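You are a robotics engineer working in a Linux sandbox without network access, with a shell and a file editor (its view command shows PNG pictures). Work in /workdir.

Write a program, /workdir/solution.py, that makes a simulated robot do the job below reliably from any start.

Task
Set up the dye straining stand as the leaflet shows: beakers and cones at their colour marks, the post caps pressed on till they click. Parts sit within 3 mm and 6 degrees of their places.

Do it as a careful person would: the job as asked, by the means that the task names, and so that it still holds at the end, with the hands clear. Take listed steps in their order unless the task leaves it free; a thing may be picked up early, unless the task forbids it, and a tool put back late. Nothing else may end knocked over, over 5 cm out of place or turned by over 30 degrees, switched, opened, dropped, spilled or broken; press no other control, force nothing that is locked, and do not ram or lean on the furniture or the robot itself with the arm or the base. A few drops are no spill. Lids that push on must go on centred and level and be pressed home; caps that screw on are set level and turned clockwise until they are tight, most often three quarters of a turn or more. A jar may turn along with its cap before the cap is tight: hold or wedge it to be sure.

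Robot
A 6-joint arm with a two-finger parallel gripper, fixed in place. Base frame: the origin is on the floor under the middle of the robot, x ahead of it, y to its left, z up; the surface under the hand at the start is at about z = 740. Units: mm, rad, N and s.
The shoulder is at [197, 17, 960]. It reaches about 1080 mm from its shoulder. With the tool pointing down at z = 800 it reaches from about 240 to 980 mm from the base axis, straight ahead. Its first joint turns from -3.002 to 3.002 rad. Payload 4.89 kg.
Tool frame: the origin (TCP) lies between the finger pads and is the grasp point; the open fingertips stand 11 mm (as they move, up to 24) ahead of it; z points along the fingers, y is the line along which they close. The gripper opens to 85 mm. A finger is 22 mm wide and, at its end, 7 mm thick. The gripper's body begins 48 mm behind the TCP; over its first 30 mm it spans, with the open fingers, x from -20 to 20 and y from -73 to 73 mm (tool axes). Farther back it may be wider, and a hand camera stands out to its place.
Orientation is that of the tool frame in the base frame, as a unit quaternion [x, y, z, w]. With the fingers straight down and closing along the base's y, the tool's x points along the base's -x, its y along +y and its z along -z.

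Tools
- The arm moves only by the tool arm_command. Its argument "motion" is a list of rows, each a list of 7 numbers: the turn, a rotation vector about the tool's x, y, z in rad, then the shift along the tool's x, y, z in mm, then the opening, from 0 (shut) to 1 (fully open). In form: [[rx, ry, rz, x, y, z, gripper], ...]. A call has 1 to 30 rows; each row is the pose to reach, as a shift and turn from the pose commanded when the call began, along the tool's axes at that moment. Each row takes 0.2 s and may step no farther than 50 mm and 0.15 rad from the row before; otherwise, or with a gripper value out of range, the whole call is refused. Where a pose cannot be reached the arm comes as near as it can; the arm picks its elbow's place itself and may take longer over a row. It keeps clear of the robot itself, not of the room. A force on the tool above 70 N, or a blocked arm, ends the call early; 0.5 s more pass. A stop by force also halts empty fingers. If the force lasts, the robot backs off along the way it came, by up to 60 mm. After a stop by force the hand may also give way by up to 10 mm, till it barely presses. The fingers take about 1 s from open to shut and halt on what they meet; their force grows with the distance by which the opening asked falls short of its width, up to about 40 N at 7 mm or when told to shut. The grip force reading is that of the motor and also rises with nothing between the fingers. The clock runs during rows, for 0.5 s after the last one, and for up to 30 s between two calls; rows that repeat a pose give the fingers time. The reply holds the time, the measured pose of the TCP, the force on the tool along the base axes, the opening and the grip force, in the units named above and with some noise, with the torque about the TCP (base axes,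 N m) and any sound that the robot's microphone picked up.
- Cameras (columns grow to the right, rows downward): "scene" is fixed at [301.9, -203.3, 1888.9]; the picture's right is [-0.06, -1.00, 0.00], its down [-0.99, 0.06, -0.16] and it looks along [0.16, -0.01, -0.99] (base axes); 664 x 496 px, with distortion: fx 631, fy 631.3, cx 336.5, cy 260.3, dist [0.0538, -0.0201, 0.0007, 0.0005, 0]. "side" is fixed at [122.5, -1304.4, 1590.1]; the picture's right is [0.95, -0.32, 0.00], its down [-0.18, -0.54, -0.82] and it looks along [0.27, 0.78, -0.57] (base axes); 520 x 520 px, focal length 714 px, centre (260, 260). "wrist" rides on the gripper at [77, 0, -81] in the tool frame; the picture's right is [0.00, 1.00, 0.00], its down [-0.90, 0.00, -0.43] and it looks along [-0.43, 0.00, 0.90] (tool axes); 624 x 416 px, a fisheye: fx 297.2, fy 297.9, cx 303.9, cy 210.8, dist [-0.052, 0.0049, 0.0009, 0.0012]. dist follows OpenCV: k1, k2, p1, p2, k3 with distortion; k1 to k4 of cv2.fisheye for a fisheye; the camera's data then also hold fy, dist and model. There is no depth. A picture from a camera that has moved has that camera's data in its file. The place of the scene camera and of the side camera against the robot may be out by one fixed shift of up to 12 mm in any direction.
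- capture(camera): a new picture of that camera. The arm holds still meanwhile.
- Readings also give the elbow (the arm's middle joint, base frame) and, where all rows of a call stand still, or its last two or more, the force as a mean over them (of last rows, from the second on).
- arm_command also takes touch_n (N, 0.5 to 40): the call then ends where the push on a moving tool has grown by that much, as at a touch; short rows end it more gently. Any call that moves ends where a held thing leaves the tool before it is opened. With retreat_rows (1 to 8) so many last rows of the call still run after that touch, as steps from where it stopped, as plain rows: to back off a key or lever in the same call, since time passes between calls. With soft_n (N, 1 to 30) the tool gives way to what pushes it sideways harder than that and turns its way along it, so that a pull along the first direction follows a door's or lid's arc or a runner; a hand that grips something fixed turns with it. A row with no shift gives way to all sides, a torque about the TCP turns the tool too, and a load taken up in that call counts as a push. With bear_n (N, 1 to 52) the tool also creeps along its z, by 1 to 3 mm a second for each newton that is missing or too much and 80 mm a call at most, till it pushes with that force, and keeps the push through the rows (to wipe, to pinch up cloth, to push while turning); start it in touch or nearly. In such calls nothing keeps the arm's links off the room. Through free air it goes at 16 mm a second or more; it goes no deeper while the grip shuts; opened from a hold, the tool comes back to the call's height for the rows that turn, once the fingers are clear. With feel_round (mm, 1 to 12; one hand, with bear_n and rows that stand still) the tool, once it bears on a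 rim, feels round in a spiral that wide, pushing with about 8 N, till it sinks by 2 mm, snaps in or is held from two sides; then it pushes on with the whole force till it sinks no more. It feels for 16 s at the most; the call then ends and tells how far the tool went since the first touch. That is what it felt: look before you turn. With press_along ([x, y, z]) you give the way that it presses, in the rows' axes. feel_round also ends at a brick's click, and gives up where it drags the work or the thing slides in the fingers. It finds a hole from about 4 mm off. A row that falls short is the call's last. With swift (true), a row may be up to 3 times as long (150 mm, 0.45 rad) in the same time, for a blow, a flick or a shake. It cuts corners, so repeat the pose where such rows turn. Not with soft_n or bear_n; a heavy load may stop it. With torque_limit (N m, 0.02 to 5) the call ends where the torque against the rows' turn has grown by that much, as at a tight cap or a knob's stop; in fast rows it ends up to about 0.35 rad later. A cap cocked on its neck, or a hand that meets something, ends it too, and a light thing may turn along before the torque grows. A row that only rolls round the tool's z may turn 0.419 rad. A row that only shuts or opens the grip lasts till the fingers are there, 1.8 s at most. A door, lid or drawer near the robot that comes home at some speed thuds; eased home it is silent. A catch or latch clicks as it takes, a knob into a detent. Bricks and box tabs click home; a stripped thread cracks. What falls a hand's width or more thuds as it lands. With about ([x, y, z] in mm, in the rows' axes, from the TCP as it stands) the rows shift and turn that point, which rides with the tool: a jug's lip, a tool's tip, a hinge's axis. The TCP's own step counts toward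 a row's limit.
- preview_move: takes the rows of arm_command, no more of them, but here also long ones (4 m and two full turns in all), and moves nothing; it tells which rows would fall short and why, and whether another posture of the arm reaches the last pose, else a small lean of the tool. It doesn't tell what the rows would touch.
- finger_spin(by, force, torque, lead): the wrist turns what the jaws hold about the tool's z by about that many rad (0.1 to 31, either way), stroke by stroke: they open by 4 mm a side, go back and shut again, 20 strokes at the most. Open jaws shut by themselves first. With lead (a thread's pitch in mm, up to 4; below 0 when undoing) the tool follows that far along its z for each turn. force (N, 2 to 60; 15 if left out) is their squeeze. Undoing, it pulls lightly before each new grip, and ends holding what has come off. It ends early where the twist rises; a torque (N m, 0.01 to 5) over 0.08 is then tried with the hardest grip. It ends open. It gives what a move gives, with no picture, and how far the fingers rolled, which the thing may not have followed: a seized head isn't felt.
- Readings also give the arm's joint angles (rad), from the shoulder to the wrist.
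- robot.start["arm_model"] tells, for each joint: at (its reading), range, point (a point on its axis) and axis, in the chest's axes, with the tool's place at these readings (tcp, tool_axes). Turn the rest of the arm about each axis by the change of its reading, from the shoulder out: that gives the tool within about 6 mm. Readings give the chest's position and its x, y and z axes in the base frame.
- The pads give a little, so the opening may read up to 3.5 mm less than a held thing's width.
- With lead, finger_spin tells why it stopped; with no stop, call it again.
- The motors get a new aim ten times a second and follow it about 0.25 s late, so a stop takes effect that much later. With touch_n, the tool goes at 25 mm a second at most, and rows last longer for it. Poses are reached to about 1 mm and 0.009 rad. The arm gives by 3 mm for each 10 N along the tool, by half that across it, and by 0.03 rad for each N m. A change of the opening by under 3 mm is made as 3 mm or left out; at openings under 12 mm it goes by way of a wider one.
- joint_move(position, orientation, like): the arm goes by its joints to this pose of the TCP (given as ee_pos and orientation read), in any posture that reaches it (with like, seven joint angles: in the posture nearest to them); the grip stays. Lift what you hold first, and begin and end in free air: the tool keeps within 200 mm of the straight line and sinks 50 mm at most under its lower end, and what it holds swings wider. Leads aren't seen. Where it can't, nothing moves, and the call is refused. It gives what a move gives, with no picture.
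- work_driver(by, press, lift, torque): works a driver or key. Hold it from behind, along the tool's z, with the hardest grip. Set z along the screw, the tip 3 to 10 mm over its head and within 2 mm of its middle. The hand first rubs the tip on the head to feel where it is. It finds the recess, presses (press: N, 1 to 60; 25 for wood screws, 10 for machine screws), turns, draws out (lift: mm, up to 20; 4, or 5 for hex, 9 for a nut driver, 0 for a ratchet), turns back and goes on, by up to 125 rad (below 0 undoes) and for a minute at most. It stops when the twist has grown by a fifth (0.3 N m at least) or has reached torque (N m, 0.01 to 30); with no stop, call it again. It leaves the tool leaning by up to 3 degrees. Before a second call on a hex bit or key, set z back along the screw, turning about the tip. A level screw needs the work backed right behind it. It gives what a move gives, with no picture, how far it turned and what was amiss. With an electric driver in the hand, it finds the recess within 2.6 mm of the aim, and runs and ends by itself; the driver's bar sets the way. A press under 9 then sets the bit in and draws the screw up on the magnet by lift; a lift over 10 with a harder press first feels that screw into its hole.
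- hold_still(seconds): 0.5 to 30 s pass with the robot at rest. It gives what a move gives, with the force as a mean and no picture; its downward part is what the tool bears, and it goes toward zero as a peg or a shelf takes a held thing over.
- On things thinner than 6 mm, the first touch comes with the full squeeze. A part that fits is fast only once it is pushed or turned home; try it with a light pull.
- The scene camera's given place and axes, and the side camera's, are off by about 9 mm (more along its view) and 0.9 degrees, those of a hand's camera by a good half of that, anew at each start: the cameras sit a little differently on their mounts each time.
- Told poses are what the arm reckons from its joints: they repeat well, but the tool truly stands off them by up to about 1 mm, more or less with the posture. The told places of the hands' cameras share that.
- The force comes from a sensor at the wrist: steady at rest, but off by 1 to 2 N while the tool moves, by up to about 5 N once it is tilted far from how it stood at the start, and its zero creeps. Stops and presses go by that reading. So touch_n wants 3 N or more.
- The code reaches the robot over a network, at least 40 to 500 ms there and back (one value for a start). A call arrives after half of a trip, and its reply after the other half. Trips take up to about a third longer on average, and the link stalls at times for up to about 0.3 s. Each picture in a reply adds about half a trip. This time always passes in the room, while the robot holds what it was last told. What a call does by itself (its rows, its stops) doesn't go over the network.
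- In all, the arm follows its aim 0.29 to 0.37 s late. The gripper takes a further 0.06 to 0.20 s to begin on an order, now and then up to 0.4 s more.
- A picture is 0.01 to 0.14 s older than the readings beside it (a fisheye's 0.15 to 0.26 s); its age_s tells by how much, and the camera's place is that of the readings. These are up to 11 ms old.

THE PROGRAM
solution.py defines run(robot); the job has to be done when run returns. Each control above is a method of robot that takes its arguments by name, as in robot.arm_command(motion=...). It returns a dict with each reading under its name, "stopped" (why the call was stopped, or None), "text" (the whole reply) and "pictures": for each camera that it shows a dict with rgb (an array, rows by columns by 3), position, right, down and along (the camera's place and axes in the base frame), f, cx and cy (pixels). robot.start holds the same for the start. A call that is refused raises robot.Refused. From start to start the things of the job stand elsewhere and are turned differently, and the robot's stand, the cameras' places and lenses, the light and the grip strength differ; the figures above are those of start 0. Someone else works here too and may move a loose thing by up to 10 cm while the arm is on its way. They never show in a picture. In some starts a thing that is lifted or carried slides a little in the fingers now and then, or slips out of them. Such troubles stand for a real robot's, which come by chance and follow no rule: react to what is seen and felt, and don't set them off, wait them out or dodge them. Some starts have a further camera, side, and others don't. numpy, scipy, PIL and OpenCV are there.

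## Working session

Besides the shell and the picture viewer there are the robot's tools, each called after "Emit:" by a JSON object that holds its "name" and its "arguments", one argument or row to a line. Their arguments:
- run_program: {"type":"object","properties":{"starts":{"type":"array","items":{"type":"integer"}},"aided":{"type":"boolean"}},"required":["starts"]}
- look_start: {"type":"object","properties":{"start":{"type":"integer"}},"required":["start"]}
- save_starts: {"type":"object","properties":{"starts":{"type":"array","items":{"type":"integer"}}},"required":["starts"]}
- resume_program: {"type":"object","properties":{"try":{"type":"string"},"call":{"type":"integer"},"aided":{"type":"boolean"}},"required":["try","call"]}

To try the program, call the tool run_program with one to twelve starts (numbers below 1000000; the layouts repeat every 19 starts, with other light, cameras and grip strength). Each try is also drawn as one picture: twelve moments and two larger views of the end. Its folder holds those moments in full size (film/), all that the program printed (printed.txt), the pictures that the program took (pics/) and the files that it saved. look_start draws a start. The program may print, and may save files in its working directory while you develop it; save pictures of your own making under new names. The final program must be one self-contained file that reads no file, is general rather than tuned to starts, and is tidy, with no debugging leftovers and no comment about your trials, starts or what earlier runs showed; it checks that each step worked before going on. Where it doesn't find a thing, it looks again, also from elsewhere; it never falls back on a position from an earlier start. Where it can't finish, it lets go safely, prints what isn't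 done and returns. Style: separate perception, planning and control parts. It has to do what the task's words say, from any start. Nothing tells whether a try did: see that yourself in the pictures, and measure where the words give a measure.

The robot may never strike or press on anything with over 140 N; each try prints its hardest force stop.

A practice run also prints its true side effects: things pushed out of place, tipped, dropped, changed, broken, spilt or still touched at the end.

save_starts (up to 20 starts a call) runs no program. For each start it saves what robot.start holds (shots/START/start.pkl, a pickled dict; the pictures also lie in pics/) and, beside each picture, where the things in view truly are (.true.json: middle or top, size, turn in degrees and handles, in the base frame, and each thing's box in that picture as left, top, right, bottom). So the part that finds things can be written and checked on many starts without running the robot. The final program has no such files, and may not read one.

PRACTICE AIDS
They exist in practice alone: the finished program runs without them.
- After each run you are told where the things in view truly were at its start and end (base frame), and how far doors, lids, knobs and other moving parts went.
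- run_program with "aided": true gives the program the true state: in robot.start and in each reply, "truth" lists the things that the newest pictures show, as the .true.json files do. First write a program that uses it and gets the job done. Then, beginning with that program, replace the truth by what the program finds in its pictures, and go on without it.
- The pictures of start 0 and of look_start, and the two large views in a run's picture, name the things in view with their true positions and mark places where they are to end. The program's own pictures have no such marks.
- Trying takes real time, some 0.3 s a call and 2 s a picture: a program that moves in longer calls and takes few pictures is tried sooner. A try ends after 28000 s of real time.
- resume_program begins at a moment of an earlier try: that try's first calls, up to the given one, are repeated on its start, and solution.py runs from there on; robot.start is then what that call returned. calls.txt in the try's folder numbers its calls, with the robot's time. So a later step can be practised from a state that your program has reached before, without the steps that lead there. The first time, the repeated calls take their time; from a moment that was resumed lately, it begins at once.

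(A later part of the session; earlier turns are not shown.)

Emit:
{"name": "run_program", "arguments": {
  "starts": [76,77,80,82,83,87,89,91,92,93,94],
  "aided": true
}}

```text
start 76: the program ran to its end; ended at 844 s after 500 calls; force stops 0; side effects: none; picture: runs/022_start76/film.png
truly, at the start (base frame, mm): stand base middle [483.0, -240.0, 765.0], turned -90.0 degrees; well plate middle [316.0, 166.0, 755.0], turned -86.0 degrees; bridge middle [348.0, -240.0, 755.0], turned -90.0 degrees; square post middle [551.0, 141.0, 816.0], turned -90.0 degrees; square post middle [551.0, 61.0, 816.0], turned -90.0 degrees; yellow beaker middle [446.0, 63.0, 778.0], turned -90.0 degrees; yellow filter cone middle [549.0, -618.0, 789.0], turned -90.0 degrees; mesh sieve middle [458.0, -445.0, 759.0], turned 30.0 degrees; pink beaker middle [450.0, -54.0, 778.0], turned -90.0 degrees; pink filter cone middle [549.0, -470.0, 789.0], turned -90.0 degrees; mesh sieve middle [439.0, -538.0, 759.0], turned -90.0 degrees; teal beaker middle [426.0, 207.0, 774.0], turned 119.0 degrees; teal filter cone middle [549.0, -544.0, 789.0], turned -90.0 degrees; mesh sieve middle [361.0, -659.0, 759.0], turned 112.0 degrees; pestle middle [559.0, -40.0, 795.0], turned 25.0 degrees; post cap middle [323.0, -475.0, 758.0], turned -180.0 degrees
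truly, at the end (base frame, mm): stand base middle [483.0, -240.0, 765.0], turned -90.0 degrees; well plate middle [501.0, -239.0, 777.0], turned -90.0 degrees; bridge middle [501.0, -239.0, 872.0], turned -90.0 degrees; square post middle [502.0, -368.0, 822.0], turned -180.0 degrees; square post middle [500.0, -112.0, 822.0], turned -90.0 degrees; yellow beaker middle [501.0, -165.0, 800.0], turned -135.0 degrees; yellow filter cone middle [501.0, -165.0, 860.0], turned -59.0 degrees; mesh sieve middle [501.0, -166.0, 895.0], turned -15.0 degrees; pink beaker middle [500.0, -239.0, 800.0], turned -100.0 degrees; pink filter cone middle [502.0, -240.0, 860.0], turned -76.0 degrees; mesh sieve middle [501.0, -240.0, 895.0], turned -75.0 degrees; teal beaker middle [501.0, -313.0, 800.0], turned -30.0 degrees; teal filter cone middle [501.0, -313.0, 860.0], turned -77.0 degrees; mesh sieve middle [501.0, -313.0, 895.0], turned 143.0 degrees; pestle middle [447.0, -358.0, 801.0], turned 10.0 degrees; post cap middle [500.0, -112.0, 887.0], turned -150.0 degrees
Setback: the pink beaker slipped out of the fingers.
Setback: the yellow cone slipped out of the fingers.
The stand is set up.

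start 77: the program ran to its end; ended at 887 s after 609 calls; force stops 0; side effects: none; picture: runs/022_start77/film.png
truly, at the start (base frame, mm): stand base middle [430.0, -240.0, 765.0], turned -90.0 degrees; well plate middle [331.0, 59.0, 755.0], turned 101.0 degrees; bridge middle [274.0, -227.0, 755.0], turned 102.0 degrees; square post middle [500.0, 140.0, 816.0], turned -90.0 degrees; square post middle [500.0, 60.0, 816.0], turned -90.0 degrees; yellow beaker middle [447.0, 60.0, 778.0], turned 74.0 degrees; yellow filter cone middle [495.0, -619.0, 789.0], turned -90.0 degrees; mesh sieve middle [407.0, -457.0, 759.0], turned -45.0 degrees; pink beaker middle [422.0, -17.0, 778.0], turned -7.0 degrees; pink filter cone middle [495.0, -471.0, 789.0], turned -90.0 degrees; mesh sieve middle [409.0, -556.0, 759.0], turned -22.0 degrees; teal beaker middle [435.0, 181.0, 778.0], turned -74.0 degrees; teal filter cone middle [495.0, -545.0, 789.0], turned -90.0 degrees; mesh sieve middle [398.0, -658.0, 759.0], turned 31.0 degrees; pestle middle [483.0, -57.0, 795.0], turned -80.0 degrees; post cap middle [262.0, -528.0, 758.0], turned -90.0 degrees
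truly, at the end (base frame, mm): stand base middle [430.0, -240.0, 765.0], turned -90.0 degrees; well plate middle [449.0, -240.0, 777.0], turned 90.0 degrees; bridge middle [448.0, -241.0, 872.0], turned 90.0 degrees; square post middle [448.0, -368.0, 822.0], turned 179.0 degrees; square post middle [448.0, -112.0, 822.0], turned -90.0 degrees; yellow beaker middle [449.0, -166.0, 800.0], turned 178.0 degrees; yellow filter cone middle [449.0, -166.0, 860.0], turned -76.0 degrees; mesh sieve middle [449.0, -166.0, 895.0], turned -105.0 degrees; pink beaker middle [449.0, -240.0, 800.0], turned -20.0 degrees; pink filter cone middle [449.0, -240.0, 860.0], turned -75.0 degrees; mesh sieve middle [448.0, -240.0, 895.0], turned -56.0 degrees; teal beaker middle [449.0, -314.0, 800.0], turned -131.0 degrees; teal filter cone middle [449.0, -314.0, 860.0], turned -90.0 degrees; mesh sieve middle [449.0, -314.0, 895.0], turned 1.0 degrees; pestle middle [394.0, -357.0, 801.0], turned 9.0 degrees; post cap middle [448.0, -112.0, 887.0], turned -135.0 degrees
Setback: the yellow beaker slipped out of the fingers.
Setback: the sieve slipped out of the fingers.
The stand is set up.

start 80: the program ran to its end; ended at 879 s after 476 calls; force stops 0; side effects: none; picture: runs/022_start80/film.png
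truly, at the start (base frame, mm): stand base middle [480.0, -290.0, 765.0], turned -90.0 degrees; well plate middle [334.0, -23.0, 755.0], turned -97.0 degrees; bridge middle [345.0, -290.0, 755.0], turned -90.0 degrees; square post middle [550.0, 90.0, 816.0], turned -90.0 degrees; square post middle [550.0, 10.0, 816.0], turned -90.0 degrees; yellow beaker middle [420.0, 1.0, 778.0], turned -160.0 degrees; yellow filter cone middle [545.0, -669.0, 789.0], turned -90.0 degrees; mesh sieve middle [415.0, -514.0, 759.0], turned -96.0 degrees; pink beaker middle [504.0, -54.0, 778.0], turned -176.0 degrees; pink filter cone middle [545.0, -521.0, 789.0], turned -90.0 degrees; mesh sieve middle [435.0, -588.0, 759.0], turned -90.0 degrees; teal beaker middle [492.0, 89.0, 778.0], turned -62.0 degrees; teal filter cone middle [545.0, -595.0, 789.0], turned -90.0 degrees; mesh sieve middle [372.0, -685.0, 759.0], turned -25.0 degrees; pestle middle [571.0, -116.0, 795.0], turned 18.0 degrees; post cap middle [332.0, -511.0, 758.0], turned 127.0 degrees
truly, at the end (base frame, mm): stand base middle [480.0, -290.0, 765.0], turned -90.0 degrees; well plate middle [499.0, -290.0, 777.0], turned 90.0 degrees; bridge middle [499.0, -291.0, 872.0], turned -90.0 degrees; square post middle [499.0, -418.0, 822.0], turned 180.0 degrees; square post middle [498.0, -162.0, 822.0], turned -90.0 degrees; yellow beaker middle [499.0, -216.0, 800.0], turned 155.0 degrees; yellow filter cone middle [499.0, -217.0, 860.0], turned -75.0 degrees; mesh sieve middle [499.0, -216.0, 895.0], turned -99.0 degrees; pink beaker middle [498.0, -290.0, 800.0], turned 169.0 degrees; pink filter cone middle [499.0, -290.0, 860.0], turned -75.0 degrees; mesh sieve middle [499.0, -290.0, 895.0],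 turned -75.0 degrees; teal beaker middle [499.0, -364.0, 800.0], turned -120.0 degrees; teal filter cone middle [499.0, -365.0, 860.0], turned -90.0 degrees; mesh sieve middle [499.0, -364.0, 895.0], turned -9.0 degrees; pestle middle [444.0, -407.0, 801.0], turned 18.0 degrees; post cap middle [498.0, -162.0, 887.0], turned -158.0 degrees
Setback: the sieve slipped out of the fingers.
The stand is set up.

start 82: the program ran to its end; ended at 924 s after 533 calls; force stops 0; side effects: none; picture: runs/022_start82/film.png
truly, at the start (base frame, mm): stand base middle [530.0, -290.0, 765.0], turned -90.0 degrees; well plate middle [370.0, 77.0, 755.0], turned 67.0 degrees; bridge middle [395.0, -290.0, 755.0], turned -90.0 degrees; square post middle [600.0, 90.0, 816.0], turned -90.0 degrees; square post middle [600.0, 10.0, 816.0], turned -90.0 degrees; yellow beaker middle [517.0, 23.0, 778.0], turned -157.0 degrees; yellow filter cone middle [595.0, -669.0, 789.0], turned -90.0 degrees; mesh sieve middle [485.0, -502.0, 759.0], turned -90.0 degrees; pink beaker middle [498.0, -95.0, 778.0], turned 95.0 degrees; pink filter cone middle [595.0, -521.0, 789.0], turned -90.0 degrees; mesh sieve middle [405.0, -682.0, 759.0], turned 93.0 degrees; teal beaker middle [493.0, 140.0, 778.0], turned 79.0 degrees; teal filter cone middle [595.0, -595.0, 789.0], turned -90.0 degrees; mesh sieve middle [514.0, -608.0, 759.0], turned 100.0 degrees; pestle middle [557.0, -51.0, 795.0], turned 36.0 degrees; post cap middle [383.0, -496.0, 758.0], turned -35.0 degrees
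truly, at the end (base frame, mm): stand base middle [530.0, -290.0, 765.0], turned -90.0 degrees; well plate middle [548.0, -290.0, 777.0], turned -90.0 degrees; bridge middle [548.0, -291.0, 872.0], turned -90.0 degrees; square post middle [548.0, -418.0, 822.0], turned 180.0 degrees; square post middle [548.0, -162.0, 822.0], turned -90.0 degrees; yellow beaker middle [548.0, -216.0, 800.0], turned 158.0 degrees; yellow filter cone middle [549.0, -216.0, 860.0], turned -76.0 degrees; mesh sieve middle [548.0, -215.0, 895.0], turned -75.0 degrees; pink beaker middle [548.0, -290.0, 800.0], turned 64.0 degrees; pink filter cone middle [548.0, -291.0, 860.0], turned -75.0 degrees; mesh sieve middle [548.0, -364.0, 895.0], turned 123.0 degrees; teal beaker middle [548.0, -363.0, 800.0], turned 19.0 degrees; teal filter cone middle [548.0, -364.0, 860.0], turned -76.0 degrees; mesh sieve middle [548.0, -290.0, 895.0], turned 110.0 degrees; pestle middle [494.0, -408.0, 801.0], turned 98.0 degrees; post cap middle [548.0, -162.0, 887.0], turned -6.0 degrees
Setback: the cap slipped out of the fingers.
Setback: the cap slipped out of the fingers.
Setback: the sieve slipped out of the fingers.
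Setback: the sieve slipped out of the fingers.
Setback: the pestle slipped out of the fingers.
The stand is set up.

start 83: the program ran to its end; ended at 977 s after 543 calls; force stops 0; side effects: none; picture: runs/022_start83/film.png
truly, at the start (base frame, mm): stand base middle [532.0, -296.0, 765.0], turned -89.0 degrees; well plate middle [366.0, 53.0, 755.0], turned 80.0 degrees; bridge middle [387.0, -286.0, 755.0], turned 103.0 degrees; square post middle [598.0, 85.0, 816.0], turned -89.0 degrees; square post middle [599.0, 5.0, 816.0], turned -89.0 degrees; yellow beaker middle [524.0, 11.0, 778.0], turned -135.0 degrees; yellow filter cone middle [601.0, -674.0, 789.0], turned -89.0 degrees; mesh sieve middle [516.0, -516.0, 759.0], turned 87.0 degrees; pink beaker middle [511.0, -76.0, 778.0], turned 167.0 degrees; pink filter cone middle [600.0, -526.0, 789.0], turned -89.0 degrees; mesh sieve middle [424.0, -542.0, 759.0], turned -64.0 degrees; teal beaker middle [473.0, 89.0, 778.0], turned -3.0 degrees; teal filter cone middle [600.0, -600.0, 789.0], turned -89.0 degrees; mesh sieve middle [515.0, -708.0, 759.0], turned 71.0 degrees; pestle middle [576.0, -74.0, 795.0], turned -67.0 degrees; post cap middle [359.0, -580.0, 758.0], turned -91.0 degrees
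truly, at the end (base frame, mm): stand base middle [532.0, -296.0, 765.0], turned -89.0 degrees; well plate middle [550.0, -296.0, 777.0], turned 91.0 degrees; bridge middle [551.0, -296.0, 872.0], turned 91.0 degrees; square post middle [552.0, -424.0, 822.0], turned -179.0 degrees; square post middle [549.0, -168.0, 822.0], turned -89.0 degrees; yellow beaker middle [549.0, -222.0, 800.0], turned 180.0 degrees; yellow filter cone middle [550.0, -222.0, 860.0], turned -73.0 degrees; mesh sieve middle [550.0, -222.0, 895.0], turned 27.0 degrees; pink beaker middle [551.0, -296.0, 800.0], turned 151.0 degrees; pink filter cone middle [551.0, -297.0, 860.0], turned -71.0 degrees; mesh sieve middle [552.0, -296.0, 895.0], turned -33.0 degrees; teal beaker middle [551.0, -371.0, 800.0], turned -63.0 degrees; teal filter cone middle [552.0, -370.0, 860.0], turned -76.0 degrees; mesh sieve middle [551.0, -370.0, 895.0], turned 41.0 degrees; pestle middle [497.0, -414.0, 801.0], turned -34.0 degrees; post cap middle [549.0, -168.0, 887.0], turned -16.0 degrees
Setback: the pink beaker slipped out of the fingers.
Setback: the yellow cone slipped out of the fingers.
Setback: the pink cone slipped out of the fingers.
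Setback: the teal cone slipped out of the fingers.
Setback: the pestle slipped out of the fingers.
The stand is set up.

start 87: the program crashed; ended at 1286 s after 790 calls; force stops 0; side effects: none; picture: runs/022_start87/film.png
truly, at the start (base frame, mm): stand base middle [480.0, -290.0, 765.0], turned -90.0 degrees; well plate middle [345.0, 15.0, 755.0], turned -90.0 degrees; bridge middle [345.0, -290.0, 755.0], turned -90.0 degrees; square post middle [550.0, 90.0, 816.0], turned -90.0 degrees; square post middle [550.0, 10.0, 816.0], turned -90.0 degrees; yellow beaker middle [445.0, 13.0, 778.0], turned -90.0 degrees; yellow filter cone middle [545.0, -669.0, 789.0], turned -90.0 degrees; mesh sieve middle [415.0, -510.0, 759.0], turned 3.0 degrees; pink beaker middle [460.0, -69.0, 778.0], turned -159.0 degrees; pink filter cone middle [545.0, -521.0, 789.0], turned -90.0 degrees; mesh sieve middle [456.0, -652.0, 759.0], turned -69.0 degrees; teal beaker middle [423.0, 92.0, 778.0], turned -99.0 degrees; teal filter cone middle [545.0, -595.0, 789.0], turned -90.0 degrees; mesh sieve middle [347.0, -699.0, 759.0], turned 30.0 degrees; pestle middle [540.0, -93.0, 795.0], turned 90.0 degrees; post cap middle [259.0, -483.0, 749.0], turned -30.0 degrees
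truly, at the end (base frame, mm): stand base middle [480.0, -290.0, 765.0], turned -90.0 degrees; well plate middle [498.0, -290.0, 777.0], turned -90.0 degrees; bridge middle [499.0, -290.0, 872.0], turned -90.0 degrees; square post middle [498.0, -162.0, 822.0], turned -90.0 degrees; square post middle [498.0, -418.0, 822.0], turned 0.0 degrees; yellow beaker middle [498.0, -216.0, 800.0], turned -135.0 degrees; yellow filter cone middle [545.0, -669.0, 789.0], turned -90.0 degrees; mesh sieve middle [415.0, -510.0, 759.0], turned 3.0 degrees; pink beaker middle [498.0, -290.0, 800.0], turned -178.0 degrees; pink filter cone middle [545.0, -521.0, 789.0], turned -90.0 degrees; mesh sieve middle [456.0, -652.0, 759.0], turned -69.0 degrees; teal beaker middle [498.0, -364.0, 800.0], turned -159.0 degrees; teal filter cone middle [545.0, -595.0, 789.0], turned -90.0 degrees; mesh sieve middle [347.0, -699.0, 759.0], turned 30.0 degrees; pestle middle [540.0, -93.0, 795.0], turned 90.0 degrees; post cap middle [530.0, 90.0, 758.0], turned 136.0 degrees
Setback: the post slipped out of the fingers.
Setback: the second post could not be taken the right way up.
practice time is up

start 89: the program ran to its end; ended at 1298 s after 682 calls; force stops 0; side effects: none; picture: runs/022_start89/film.png
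truly, at the start (base frame, mm): stand base middle [530.0, -240.0, 765.0], turned -90.0 degrees; well plate middle [395.0, 65.0, 755.0], turned -90.0 degrees; bridge middle [395.0, -240.0, 755.0], turned -90.0 degrees; square post middle [600.0, 140.0, 816.0], turned -90.0 degrees; square post middle [600.0, 60.0, 816.0], turned -90.0 degrees; yellow beaker middle [473.0, 62.0, 778.0], turned -148.0 degrees; yellow filter cone middle [595.0, -619.0, 789.0], turned -90.0 degrees; mesh sieve middle [485.0, -452.0, 759.0], turned -90.0 degrees; pink beaker middle [478.0, -44.0, 778.0], turned 120.0 degrees; pink filter cone middle [595.0, -471.0, 789.0], turned -90.0 degrees; mesh sieve middle [485.0, -538.0, 759.0], turned -90.0 degrees; teal beaker middle [495.0, 145.0, 778.0], turned -90.0 degrees; teal filter cone middle [595.0, -545.0, 789.0], turned -90.0 degrees; mesh sieve middle [464.0, -637.0, 759.0], turned -72.0 degrees; pestle middle [565.0, -29.0, 795.0], turned 52.0 degrees; post cap middle [395.0, -480.0, 758.0], turned -90.0 degrees
truly, at the end (base frame, mm): stand base middle [530.0, -240.0, 765.0], turned -90.0 degrees; well plate middle [548.0, -240.0, 777.0], turned 90.0 degrees; bridge middle [548.0, -241.0, 872.0], turned -90.0 degrees; square post middle [548.0, -112.0, 822.0], turned -90.0 degrees; yellow beaker middle [548.0, -166.0, 800.0], turned 42.0 degrees; yellow filter cone middle [549.0, -167.0, 860.0], turned -75.0 degrees; mesh sieve middle [549.0, -166.0, 895.0], turned -60.0 degrees; pink beaker middle [548.0, -241.0, 800.0], turned 104.0 degrees; pink filter cone middle [549.0, -241.0, 860.0], turned -76.0 degrees; mesh sieve middle [549.0, -240.0, 895.0], turned -75.0 degrees; teal beaker middle [548.0, -314.0, 800.0], turned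 -150.0 degrees; teal filter cone middle [549.0, -315.0, 860.0], turned -75.0 degrees; mesh sieve middle [549.0, -314.0, 895.0], turned -41.0 degrees; pestle middle [494.0, -358.0, 801.0], turned 97.0 degrees; post cap middle [548.0, -112.0, 887.0], turned -136.0 degrees; post cap middle [548.0, -368.0, 887.0], turned -88.0 degrees
Setback: the post slipped out of the fingers.
Setback: the second post would not go into its place.
Setback: the yellow beaker slipped out of the fingers.
Setback: the cap slipped out of the fingers.
Setback: the pink cone slipped out of the fingers.
Setback: the teal cone slipped out of the fingers.
The stand is set up.

start 91: the program ran to its end; ended at 1047 s after 572 calls; force stops 0; side effects: none; picture: runs/022_start91/film.png
truly, at the start (base frame, mm): stand base middle [430.0, -190.0, 765.0], turned -90.0 degrees; well plate middle [283.0, 151.0, 755.0], turned -99.0 degrees; bridge middle [295.0, -190.0, 755.0], turned -90.0 degrees; square post middle [500.0, 190.0, 816.0], turned -90.0 degrees; square post middle [500.0, 110.0, 816.0], turned -90.0 degrees; yellow beaker middle [424.0, 114.0, 778.0], turned -100.0 degrees; yellow filter cone middle [495.0, -569.0, 789.0], turned -90.0 degrees; mesh sieve middle [415.0, -413.0, 759.0], turned 1.0 degrees; pink beaker middle [431.0, 24.0, 778.0], turned 128.0 degrees; pink filter cone middle [495.0, -421.0, 789.0], turned -90.0 degrees; mesh sieve middle [385.0, -488.0, 759.0], turned -90.0 degrees; teal beaker middle [412.0, 220.0, 778.0], turned -143.0 degrees; teal filter cone middle [495.0, -495.0, 789.0], turned -90.0 degrees; mesh sieve middle [391.0, -586.0, 759.0], turned 104.0 degrees; pestle middle [523.0, -136.0, 795.0], turned 148.0 degrees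; post cap middle [251.0, -426.0, 758.0], turned -78.0 degrees
truly, at the end (base frame, mm): stand base middle [430.0, -190.0, 765.0], turned -90.0 degrees; well plate middle [448.0, -190.0, 777.0], turned 90.0 degrees; bridge middle [449.0, -191.0, 872.0], turned -90.0 degrees; square post middle [448.0, -318.0, 822.0], turned 180.0 degrees; square post middle [448.0, -62.0, 822.0], turned -90.0 degrees; yellow beaker middle [449.0, -116.0, 800.0], turned -160.0 degrees; yellow filter cone middle [449.0, -116.0, 860.0], turned -76.0 degrees; mesh sieve middle [448.0, -116.0, 895.0], turned -45.0 degrees; pink beaker middle [448.0, -191.0, 800.0], turned 113.0 degrees; pink filter cone middle [449.0, -191.0, 860.0], turned -75.0 degrees; mesh sieve middle [448.0, -191.0, 895.0], turned -75.0 degrees; teal beaker middle [448.0, -264.0, 800.0], turned 17.0 degrees; teal filter cone middle [448.0, -264.0, 860.0], turned -75.0 degrees; mesh sieve middle [448.0, -265.0, 895.0], turned 104.0 degrees; pestle middle [395.0, -308.0, 801.0], turned 128.0 degrees; post cap middle [448.0, -62.0, 887.0], turned -33.0 degrees
Setback: the teal beaker slipped out of the fingers.
Setback: the sieve slipped out of the fingers.
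Setback: the pestle slipped out of the fingers.
The stand is set up.

start 92: the program ran to its end; ended at 1230 s after 690 calls; force stops 0; side effects: none; picture: runs/022_start92/film.png
truly, at the start (base frame, mm): stand base middle [584.0, -194.0, 765.0], turned -91.0 degrees; well plate middle [423.0, 193.0, 755.0], turned 79.0 degrees; bridge middle [429.0, -111.0, 755.0], turned -94.0 degrees; square post middle [659.0, 185.0, 816.0], turned -91.0 degrees; square post middle [658.0, 105.0, 816.0], turned -91.0 degrees; yellow beaker middle [570.0, 128.0, 778.0], turned -178.0 degrees; yellow filter cone middle [643.0, -574.0, 789.0], turned -91.0 degrees; mesh sieve middle [536.0, -405.0, 759.0], turned -91.0 degrees; pink beaker middle [565.0, 7.0, 778.0], turned 105.0 degrees; pink filter cone middle [645.0, -426.0, 789.0], turned -91.0 degrees; mesh sieve middle [542.0, -557.0, 759.0], turned -88.0 degrees; teal beaker middle [547.0, 250.0, 775.0], turned -123.0 degrees; teal filter cone middle [644.0, -500.0, 789.0], turned -91.0 degrees; mesh sieve middle [463.0, -608.0, 759.0], turned 69.0 degrees; pestle middle [651.0, 61.0, 795.0], turned 175.0 degrees; post cap middle [360.0, -396.0, 749.0], turned 103.0 degrees
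truly, at the end (base frame, mm): stand base middle [584.0, -194.0, 765.0], turned -91.0 degrees; well plate middle [602.0, -194.0, 777.0], turned -91.0 degrees; bridge middle [602.0, -194.0, 872.0], turned -91.0 degrees; square post middle [600.0, -322.0, 822.0], turned -91.0 degrees; square post middle [604.0, -66.0, 822.0], turned -1.0 degrees; yellow beaker middle [603.0, -120.0, 800.0], turned 132.0 degrees; yellow filter cone middle [604.0, -120.0, 860.0], turned -73.0 degrees; mesh sieve middle [603.0, -119.0, 895.0], turned -61.0 degrees; pink beaker middle [602.0, -194.0, 800.0], turned 100.0 degrees; pink filter cone middle [603.0, -194.0, 860.0], turned -91.0 degrees; mesh sieve middle [603.0, -194.0, 895.0], turned -103.0 degrees; teal beaker middle [601.0, -269.0, 800.0], turned 88.0 degrees; teal filter cone middle [602.0, -268.0, 860.0], turned -97.0 degrees; mesh sieve middle [602.0, -268.0, 895.0], turned 84.0 degrees; pestle middle [546.0, -312.0, 801.0], turned 175.0 degrees; post cap middle [600.0, -323.0, 888.0], turned 85.0 degrees
Setback: the pink beaker slipped out of the fingers.
Setback: the pink beaker slipped out of the fingers.
Setback: the cap slipped out of the fingers.
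Setback: the yellow cone slipped out of the fingers.
The stand is set up.

start 93: the program ran to its end; ended at 751 s after 413 calls; force stops 0; side effects: none; picture: runs/022_start93/film.png
truly, at the start (base frame, mm): stand base middle [530.0, -290.0, 765.0], turned -90.0 degrees; well plate middle [395.0, 15.0, 755.0], turned -90.0 degrees; bridge middle [395.0, -290.0, 755.0], turned -90.0 degrees; square post middle [600.0, 90.0, 816.0], turned -90.0 degrees; square post middle [600.0, 10.0, 816.0], turned -90.0 degrees; yellow beaker middle [471.0, 1.0, 778.0], turned 32.0 degrees; yellow filter cone middle [595.0, -669.0, 789.0], turned -90.0 degrees; mesh sieve middle [485.0, -502.0, 759.0], turned -90.0 degrees; pink beaker middle [495.0, -69.0, 778.0], turned -90.0 degrees; pink filter cone middle [595.0, -521.0, 789.0], turned -90.0 degrees; mesh sieve middle [464.0, -615.0, 759.0], turned 2.0 degrees; teal beaker middle [542.0, 80.0, 778.0], turned -21.0 degrees; teal filter cone middle [595.0, -595.0, 789.0], turned -90.0 degrees; mesh sieve middle [451.0, -707.0, 759.0], turned 167.0 degrees; pestle middle [577.0, -55.0, 795.0], turned 85.0 degrees; post cap middle [374.0, -487.0, 758.0], turned 2.0 degrees
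truly, at the end (base frame, mm): stand base middle [530.0, -290.0, 765.0], turned -90.0 degrees; well plate middle [548.0, -290.0, 777.0], turned -90.0 degrees; bridge middle [548.0, -291.0, 872.0], turned -90.0 degrees; square post middle [548.0, -418.0, 822.0], turned 180.0 degrees; square post middle [548.0, -162.0, 822.0], turned -90.0 degrees; yellow beaker middle [548.0, -217.0, 800.0], turned -13.0 degrees; yellow filter cone middle [548.0, -217.0, 860.0], turned -75.0 degrees; mesh sieve middle [549.0, -216.0, 895.0], turned -75.0 degrees; pink beaker middle [549.0, -290.0, 800.0], turned -104.0 degrees; pink filter cone middle [548.0, -291.0, 860.0], turned -75.0 degrees; mesh sieve middle [549.0, -290.0, 895.0], turned 17.0 degrees; teal beaker middle [548.0, -365.0, 800.0], turned -81.0 degrees; teal filter cone middle [549.0, -365.0, 860.0], turned -75.0 degrees; mesh sieve middle [549.0, -364.0, 895.0], turned -163.0 degrees; pestle middle [494.0, -407.0, 801.0], turned 100.0 degrees; post cap middle [548.0, -162.0, 887.0], turned 36.0 degrees
Setback: the cap slipped out of the fingers.
The stand is set up.

start 94: the program crashed; ended at 986 s after 360 calls; force stops 0; side effects: none; picture: runs/022_start94/film.png
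truly, at the start (base frame, mm): stand base middle [580.0, -190.0, 765.0], turned -90.0 degrees; well plate middle [431.0, 173.0, 755.0], turned -118.0 degrees; bridge middle [445.0, -190.0, 755.0], turned -90.0 degrees; square post middle [650.0, 190.0, 816.0], turned -90.0 degrees; square post middle [650.0, 110.0, 816.0], turned -90.0 degrees; yellow beaker middle [558.0, 106.0, 778.0], turned -89.0 degrees; yellow filter cone middle [645.0, -569.0, 789.0], turned -90.0 degrees; mesh sieve middle [455.0, -386.0, 759.0], turned -122.0 degrees; pink beaker middle [545.0, 31.0, 778.0], turned -90.0 degrees; pink filter cone middle [645.0, -421.0, 789.0], turned -90.0 degrees; mesh sieve middle [560.0, -457.0, 759.0], turned -55.0 degrees; teal beaker middle [589.0, 239.0, 778.0], turned -122.0 degrees; teal filter cone middle [645.0, -495.0, 789.0], turned -90.0 degrees; mesh sieve middle [551.0, -569.0, 759.0], turned -117.0 degrees; pestle middle [635.0, 60.0, 795.0], turned -47.0 degrees; post cap middle [424.0, -476.0, 758.0], turned -62.0 degrees
truly, at the end (base frame, mm): stand base middle [580.0, -190.0, 765.0], turned -90.0 degrees; well plate middle [598.0, -190.0, 777.0], turned 90.0 degrees; bridge middle [598.0, -191.0, 872.0], turned -90.0 degrees; square post middle [599.0, -318.0, 822.0], turned -90.0 degrees; square post middle [598.0, -62.0, 822.0], turned -90.0 degrees; yellow beaker middle [598.0, -117.0, 800.0], turned -179.0 degrees; yellow filter cone middle [599.0, -116.0, 860.0], turned -76.0 degrees; mesh sieve middle [455.0, -386.0, 759.0], turned -122.0 degrees; pink beaker middle [598.0, -191.0, 800.0], turned -106.0 degrees; pink filter cone middle [586.0, -415.0, 768.0], turned -127.0 degrees; mesh sieve middle [559.0, -461.0,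 759.0], turned -53.0 degrees; teal beaker middle [598.0, -264.0, 800.0], turned 162.0 degrees; teal filter cone middle [645.0, -495.0, 789.0], turned -90.0 degrees; mesh sieve middle [551.0, -569.0, 759.0], turned -117.0 degrees; pestle middle [635.0, 60.0, 795.0], turned -47.0 degrees; post cap middle [599.0, -62.0, 888.0], turned -82.0 degrees
Setback: the cap slipped out of the fingers.
Setback: the pink cone slipped out of the fingers.
practice time is up
```

```bash
cd /workdir; awk '/STEP pink cone/{f=1} f' runs/022_start94/dev.txt | grep -vE "stand True|send 2 |misfit|seated" | cut -c1-190 | head -70; tail -3 runs/022_start94/dev.txt | cut -c1-200
```

```text
STEP pink cone t=608 real=1227 call=297
  plan loose pink cone 0 final (644.3 -419.9 754.3 | yaw -45.0 tilt 0.0) lean 0/0 yaw -45/-45 open 70
   look 89 t=612 aim-view [ 0.34 -0.07 -0.46] 0.27
  locate loose pink cone 0 True (644.1 -419.7 754.3 | yaw -0.7 tilt 0.0) moved [-0.13  0.14  0.04] sup 0.76
   send 12 {'touch_n': 4} ok short [-0.39 -0.42  0.18] F [ 0.4 -0.4  0.1] op 70.4 
   look 90 t=621 aim-view [-0.53  0.27 -0.42] 0.44
    held sup 0.55 n 160 d [ 0.75 -0.22  0.  ] rot [ 0.1  -0.    0.02] FRESH
    TRUE pink filter cone in tool [-1.07 -0.68 40.97] err [ 1.82  0.46 -0.4 ] tilt 0 est 0.2
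  grasped op 53.6 of 56.2 gf 18.7
INDUCED drop at [ 570.38 -404.08  937.48] False
SETBACK the pink cone slipped out of the fingers
   look 91 t=630 aim-view [ 0.54 -0.34  1.37] 0.39
   look 92 t=634 aim-view [ 0.63  0.23 -0.01] 0.33
  inspect [('well plate', np.float64(0.9), 193), ('first post', np.float64(0.27), 4), ('second post', np.float64(0.73), 20), ('yellow beaker', np.float64(0.71), 42), ('pink beaker', np.float
STEP pink cone t=634 real=1279 call=312
   look 93 t=637 aim-view [-0.35 -0.6   0.54] 0.30
  locate loose pink cone 0 True (600.8 -434.2 751.7 | yaw 108.0 tilt 65.0) moved [ 20.93  -1.12 -16.58] sup 0.65
   look 94 t=644 aim-view [-0.45  0.66 -0.71] 0.07
   look 95 t=649 aim-view [ 0.08 -0.61  0.53] 0.12
   look 96 t=655 aim-view [0.15 0.4  0.21] 0.13
  study loose pink cone 0 True (600.2 -434.4 752.0 | yaw 70.1 tilt 65.0) moved [-0.3  -0.15  0.21] sup 0.63 TRUE pink filter cone err [-0.48  0.29 -1.47] tilt 65
  STROKE loose pink cone 0 ('(586.9 -388.7 829.0 | yaw 90.0 tilt 180.0)', array([-25.87,  10.72,   0.  ]))
   send 16 {'touch_n': 3} NOT short [-0.14 -0.35 -7.24] F [0.2 0.4 0.2] op 0.0 stopped in row 16: TOUCH
   send 12 {'bear_n': 4} ok short [ 0.29 -0.13  2.1 ] F [0.8 0.1 3.4] op 0.0 
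   look 97 t=840 aim-view [-0.25  0.94 -1.18] 0.38
  locate loose pink cone 0 True (598.4 -442.6 751.9 | yaw 75.1 tilt 65.0) moved [-5.14 -9.44 -0.06] sup 0.66
   look 98 t=845 aim-view [-0.24  0.16  0.25] 0.46
   look 99 t=850 aim-view [-0.28 -0.75 -0.29] 0.34
   look 100 t=856 aim-view [ 1.15  0.28 -0.07] 0.19
  study loose pink cone 0 True (598.2 -442.4 752.0 | yaw 78.2 tilt 65.0) moved [-0.16  0.24  0.07] sup 0.62 TRUE pink filter cone err [-0.78  1.09 -1.45] tilt 65
  STROKE loose pink cone 0 ('(584.0 -396.2 828.4 | yaw 90.0 tilt 180.0)', array([-17.05,  22.21,   0.  ]))
TRUTH [('stand base', [749.0, 782.0]), ('well plate', [771.0, 783.0]), ('bridge', [866.0, 878.0]), ('square post', [755.0, 889.0]), ('square post', [755.0, 889.0]), ('yellow beaker', [771.0,
END real=2930 20:45:42
  STROKE loose pink cone 0 ('(584.0 -396.2 828.4 | yaw 90.0 tilt 180.0)', array([-17.05,  22.21,   0.  ]))
TRUTH [('stand base', [749.0, 782.0]), ('well plate', [771.0, 783.0]), ('bridge', [866.0, 878.0]), ('square post', [755.0, 889.0]), ('square post', [755.0, 889.0]), ('yellow beaker', [771.0, 829.0]), 
END real=2930 20:45:42
```

```bash
cd /workdir && awk '/STEP second post/{f=1} /STEP yellow beaker/{f=0} f' runs/022_start87/dev.txt | grep -E "STEP|plan|grasped|NOT|SETB|study|locate|STROKE|INDUCED|stayed" | cut -c1-190 | head -60; grep STEP runs/022_start87/dev.txt
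```

```text
STEP second post t=189 real=414 call=123
  plan loose post 0 REGRIP (497.4 -100.7 759.0 | yaw 86.2 tilt 90.0) lean 0/0 yaw 10/-90 open 36
  stayed True sup 0.92
  STROKE loose post 0 ('(431.1 -115.2 793.9 | yaw 165.0 tilt 180.0)', array([25.87, 10.72,  0.  ]))
   send 16 {'touch_n': 3} NOT short [-1.    0.28 -6.91] F [-1.6 -0.3  1.9] op 0.0 stopped in row 16: TOUCH
  locate loose post 0 True (521.0 -89.8 759.2 | yaw 100.7 tilt 90.0) moved [23.65 10.84  0.2 ] sup 0.75
  study loose post 0 True (521.2 -89.5 759.2 | yaw 100.8 tilt 90.0) moved [ 0.14  0.28 -0.04] sup 0.75 TRUE square post err [ 1.31  1.28 -0.81] tilt 90
  STROKE loose post 0 ('(454.9 -104.2 794.0 | yaw 165.0 tilt 180.0)', array([-25.87, -10.72,   0.  ]))
   send 16 {'touch_n': 3} NOT short [-0.44  0.21 -6.66] F [-0.3 -0.4  1.4] op 0.0 stopped in row 16: TOUCH
  locate loose post 0 True (386.4 -120.2 759.2 | yaw -79.8 tilt 90.0) moved [-2.94 -6.52  0.06] sup 0.78
  study loose post 0 True (386.4 -120.3 759.3 | yaw -79.7 tilt 90.0) moved [-0.08 -0.07  0.04] sup 0.75 TRUE square post err [23.29  4.69 -0.72] tilt 90
  STROKE loose post 0 ('(453.5 -110.2 794.2 | yaw 165.0 tilt 180.0)', array([-27.76,  -3.65,   0.  ]))
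   send 16 {'touch_n': 3} NOT short [ 0.67 -0.1  -6.4 ] F [ 0.2 -0.2  0.8] op 0.0 stopped in row 16: TOUCH
  locate loose post 0 True (470.4 -104.0 759.2 | yaw 100.5 tilt 90.0) moved [-47.84  -7.73  -0.08] sup 0.79
  study loose post 0 True (470.3 -103.9 759.0 | yaw 101.5 tilt 90.0) moved [-0.05  0.08 -0.19] sup 0.81 TRUE square post err [ 1.41  1.04 -0.99] tilt 90
  STROKE loose post 0 ('(403.2 -114.0 793.9 | yaw 120.0 tilt 180.0)', array([27.76,  3.65,  0.  ]))
   send 16 {'touch_n': 3} NOT short [ 0.01 -0.99 -6.79] F [-0.5 -0.4  1.7] op 0.0 stopped in row 16: TOUCH
  locate loose post 0 True (387.6 -122.0 759.3 | yaw -79.6 tilt 90.0) moved [49.06  6.06  0.3 ] sup 0.81
  study loose post 0 True (387.9 -122.1 759.1 | yaw -79.3 tilt 90.0) moved [ 0.31 -0.02 -0.17] sup 0.76 TRUE square post err [23.78  5.08 -0.86] tilt 90
  STROKE loose post 0 ('(454.2 -107.5 794.0 | yaw 120.0 tilt 180.0)', array([-27.76,   3.65,   0.  ]))
   send 16 {'touch_n': 3} NOT short [ 0.54  0.32 -6.62] F [-0.2 -0.6  1.4] op 0.0 stopped in row 16: TOUCH
  locate loose post 0 True (471.4 -97.5 759.9 | yaw 100.1 tilt 90.0) moved [-48.3    0.74   0.76] sup 0.80
  study loose post 0 True (471.6 -97.9 759.2 | yaw 100.3 tilt 90.0) moved [ 0.13 -0.53 -0.66] sup 0.81 TRUE square post err [ 0.6   1.28 -0.76] tilt 90
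  plan loose post 0 REGRIP (471.6 -97.9 759.2 | yaw -79.7 tilt 90.0) lean 1/0 yaw 10/-90 open 36
  stayed True sup 0.88
   send 12 {'touch_n': 4} NOT short [ 0.14  0.11 -0.87] F [ 0.2 -0.4  0.7] op 35.7 stopped in row 12: TOUCH
  grasped op 22.1 of 22 gf 23.9
   send 13 {'touch_n': 3} NOT short [-0.12  0.42 -7.61] F [-0.1  0.2  1.5] op 22.1 stopped in row 8: TOUCH
  locate loose post 0 True (552.4 -58.1 760.9 | yaw 179.6 tilt 90.0) moved [ 1.91 -1.33 -1.99] sup 0.82
  study loose post 0 True (551.8 -58.0 760.0 | yaw 179.7 tilt 90.0) moved [-0.75  0.05 -0.87] sup 0.79 TRUE square post err [ 2.18 -0.02 -0.01] tilt 90
  plan loose post 0 REGRIP (551.8 -58.0 760.0 | yaw -0.3 tilt 90.0) lean 54/36 yaw 83/-0 open 36
  stayed True sup 0.71
  grasped op 22.1 of 22 gf 23.8
   send 13 {'touch_n': 3} NOT short [-0.05 -0.11 -5.25] F [-1.9  2.6  2.8] op 22.1 stopped in row 10: TOUCH
SETBACK the second post could not be taken the right way up
STEP second post t=890 real=2192 call=479
  locate loose post 0 True (551.3 90.5 748.1 | yaw -0.1 tilt 0.0) moved [ 0.36 -0.27 -1.25] sup 0.81
  study loose post 0 True (551.2 90.3 748.1 | yaw 0.5 tilt 0.0) moved [-0.05 -0.13 -0.05] sup 0.79 TRUE square post err [ 1.22  0.32 -0.92] tilt 0
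  plan loose post 0 final (551.2 90.3 748.1 | yaw 0.5 tilt 0.0) lean 0/0 yaw 0/-90 open 36
  stayed True sup 0.70
  grasped op 22.1 of 22 gf 24.0
   send 15 {'touch_n': 5} NOT short [-0.24  0.6  -3.35] F [0.2 0.2 1.4] op 22.1 stopped in row 15: TOUCH
STEP well plate t=37 real=154 call=26
STEP first post t=107 real=269 call=78
STEP first post t=132 real=311 call=92
STEP second post t=189 real=414 call=123
STEP second post t=890 real=2192 call=479
STEP yellow beaker t=950 real=2285 call=512
STEP pink beaker t=986 real=2356 call=553
STEP teal beaker t=1022 real=2420 call=595
STEP bridge t=1061 real=2489 call=638
STEP first cap t=1095 real=2559 call=660
STEP second cap t=1187 real=2739 call=710
```

```bash
cd /workdir; ls; wc -l src/*.py; cat build.sh; cat drops.txt
```

```text
build.sh
dev.txt
drops.off
drops.txt
pics
resume.txt
runs
shots
solution.py
src
start0
tmp
    98 src/a_geometry.py
   141 src/b_shapes.py
   177 src/c_kit.py
   323 src/d_measure.py
   145 src/e_search.py
   389 src/f_scene.py
   425 src/g_plan.py
    89 src/h_arm.py
   446 src/i_job.py
  2233 total
#!/bin/bash
cd /workdir
if [ "$1" = final ]; then cat src/*.py > solution.py; else cat src/*.py tmp/devtail.py > solution.py; fi
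python3 -c "import ast;ast.parse(open('/workdir/solution.py').read())" && wc -l solution.py
{'post':.15,'beaker':.2,'cone':.2,'pestle':.3,'plate':.15,'bridge':.15,'sieve':.2,'cap':.25}
```

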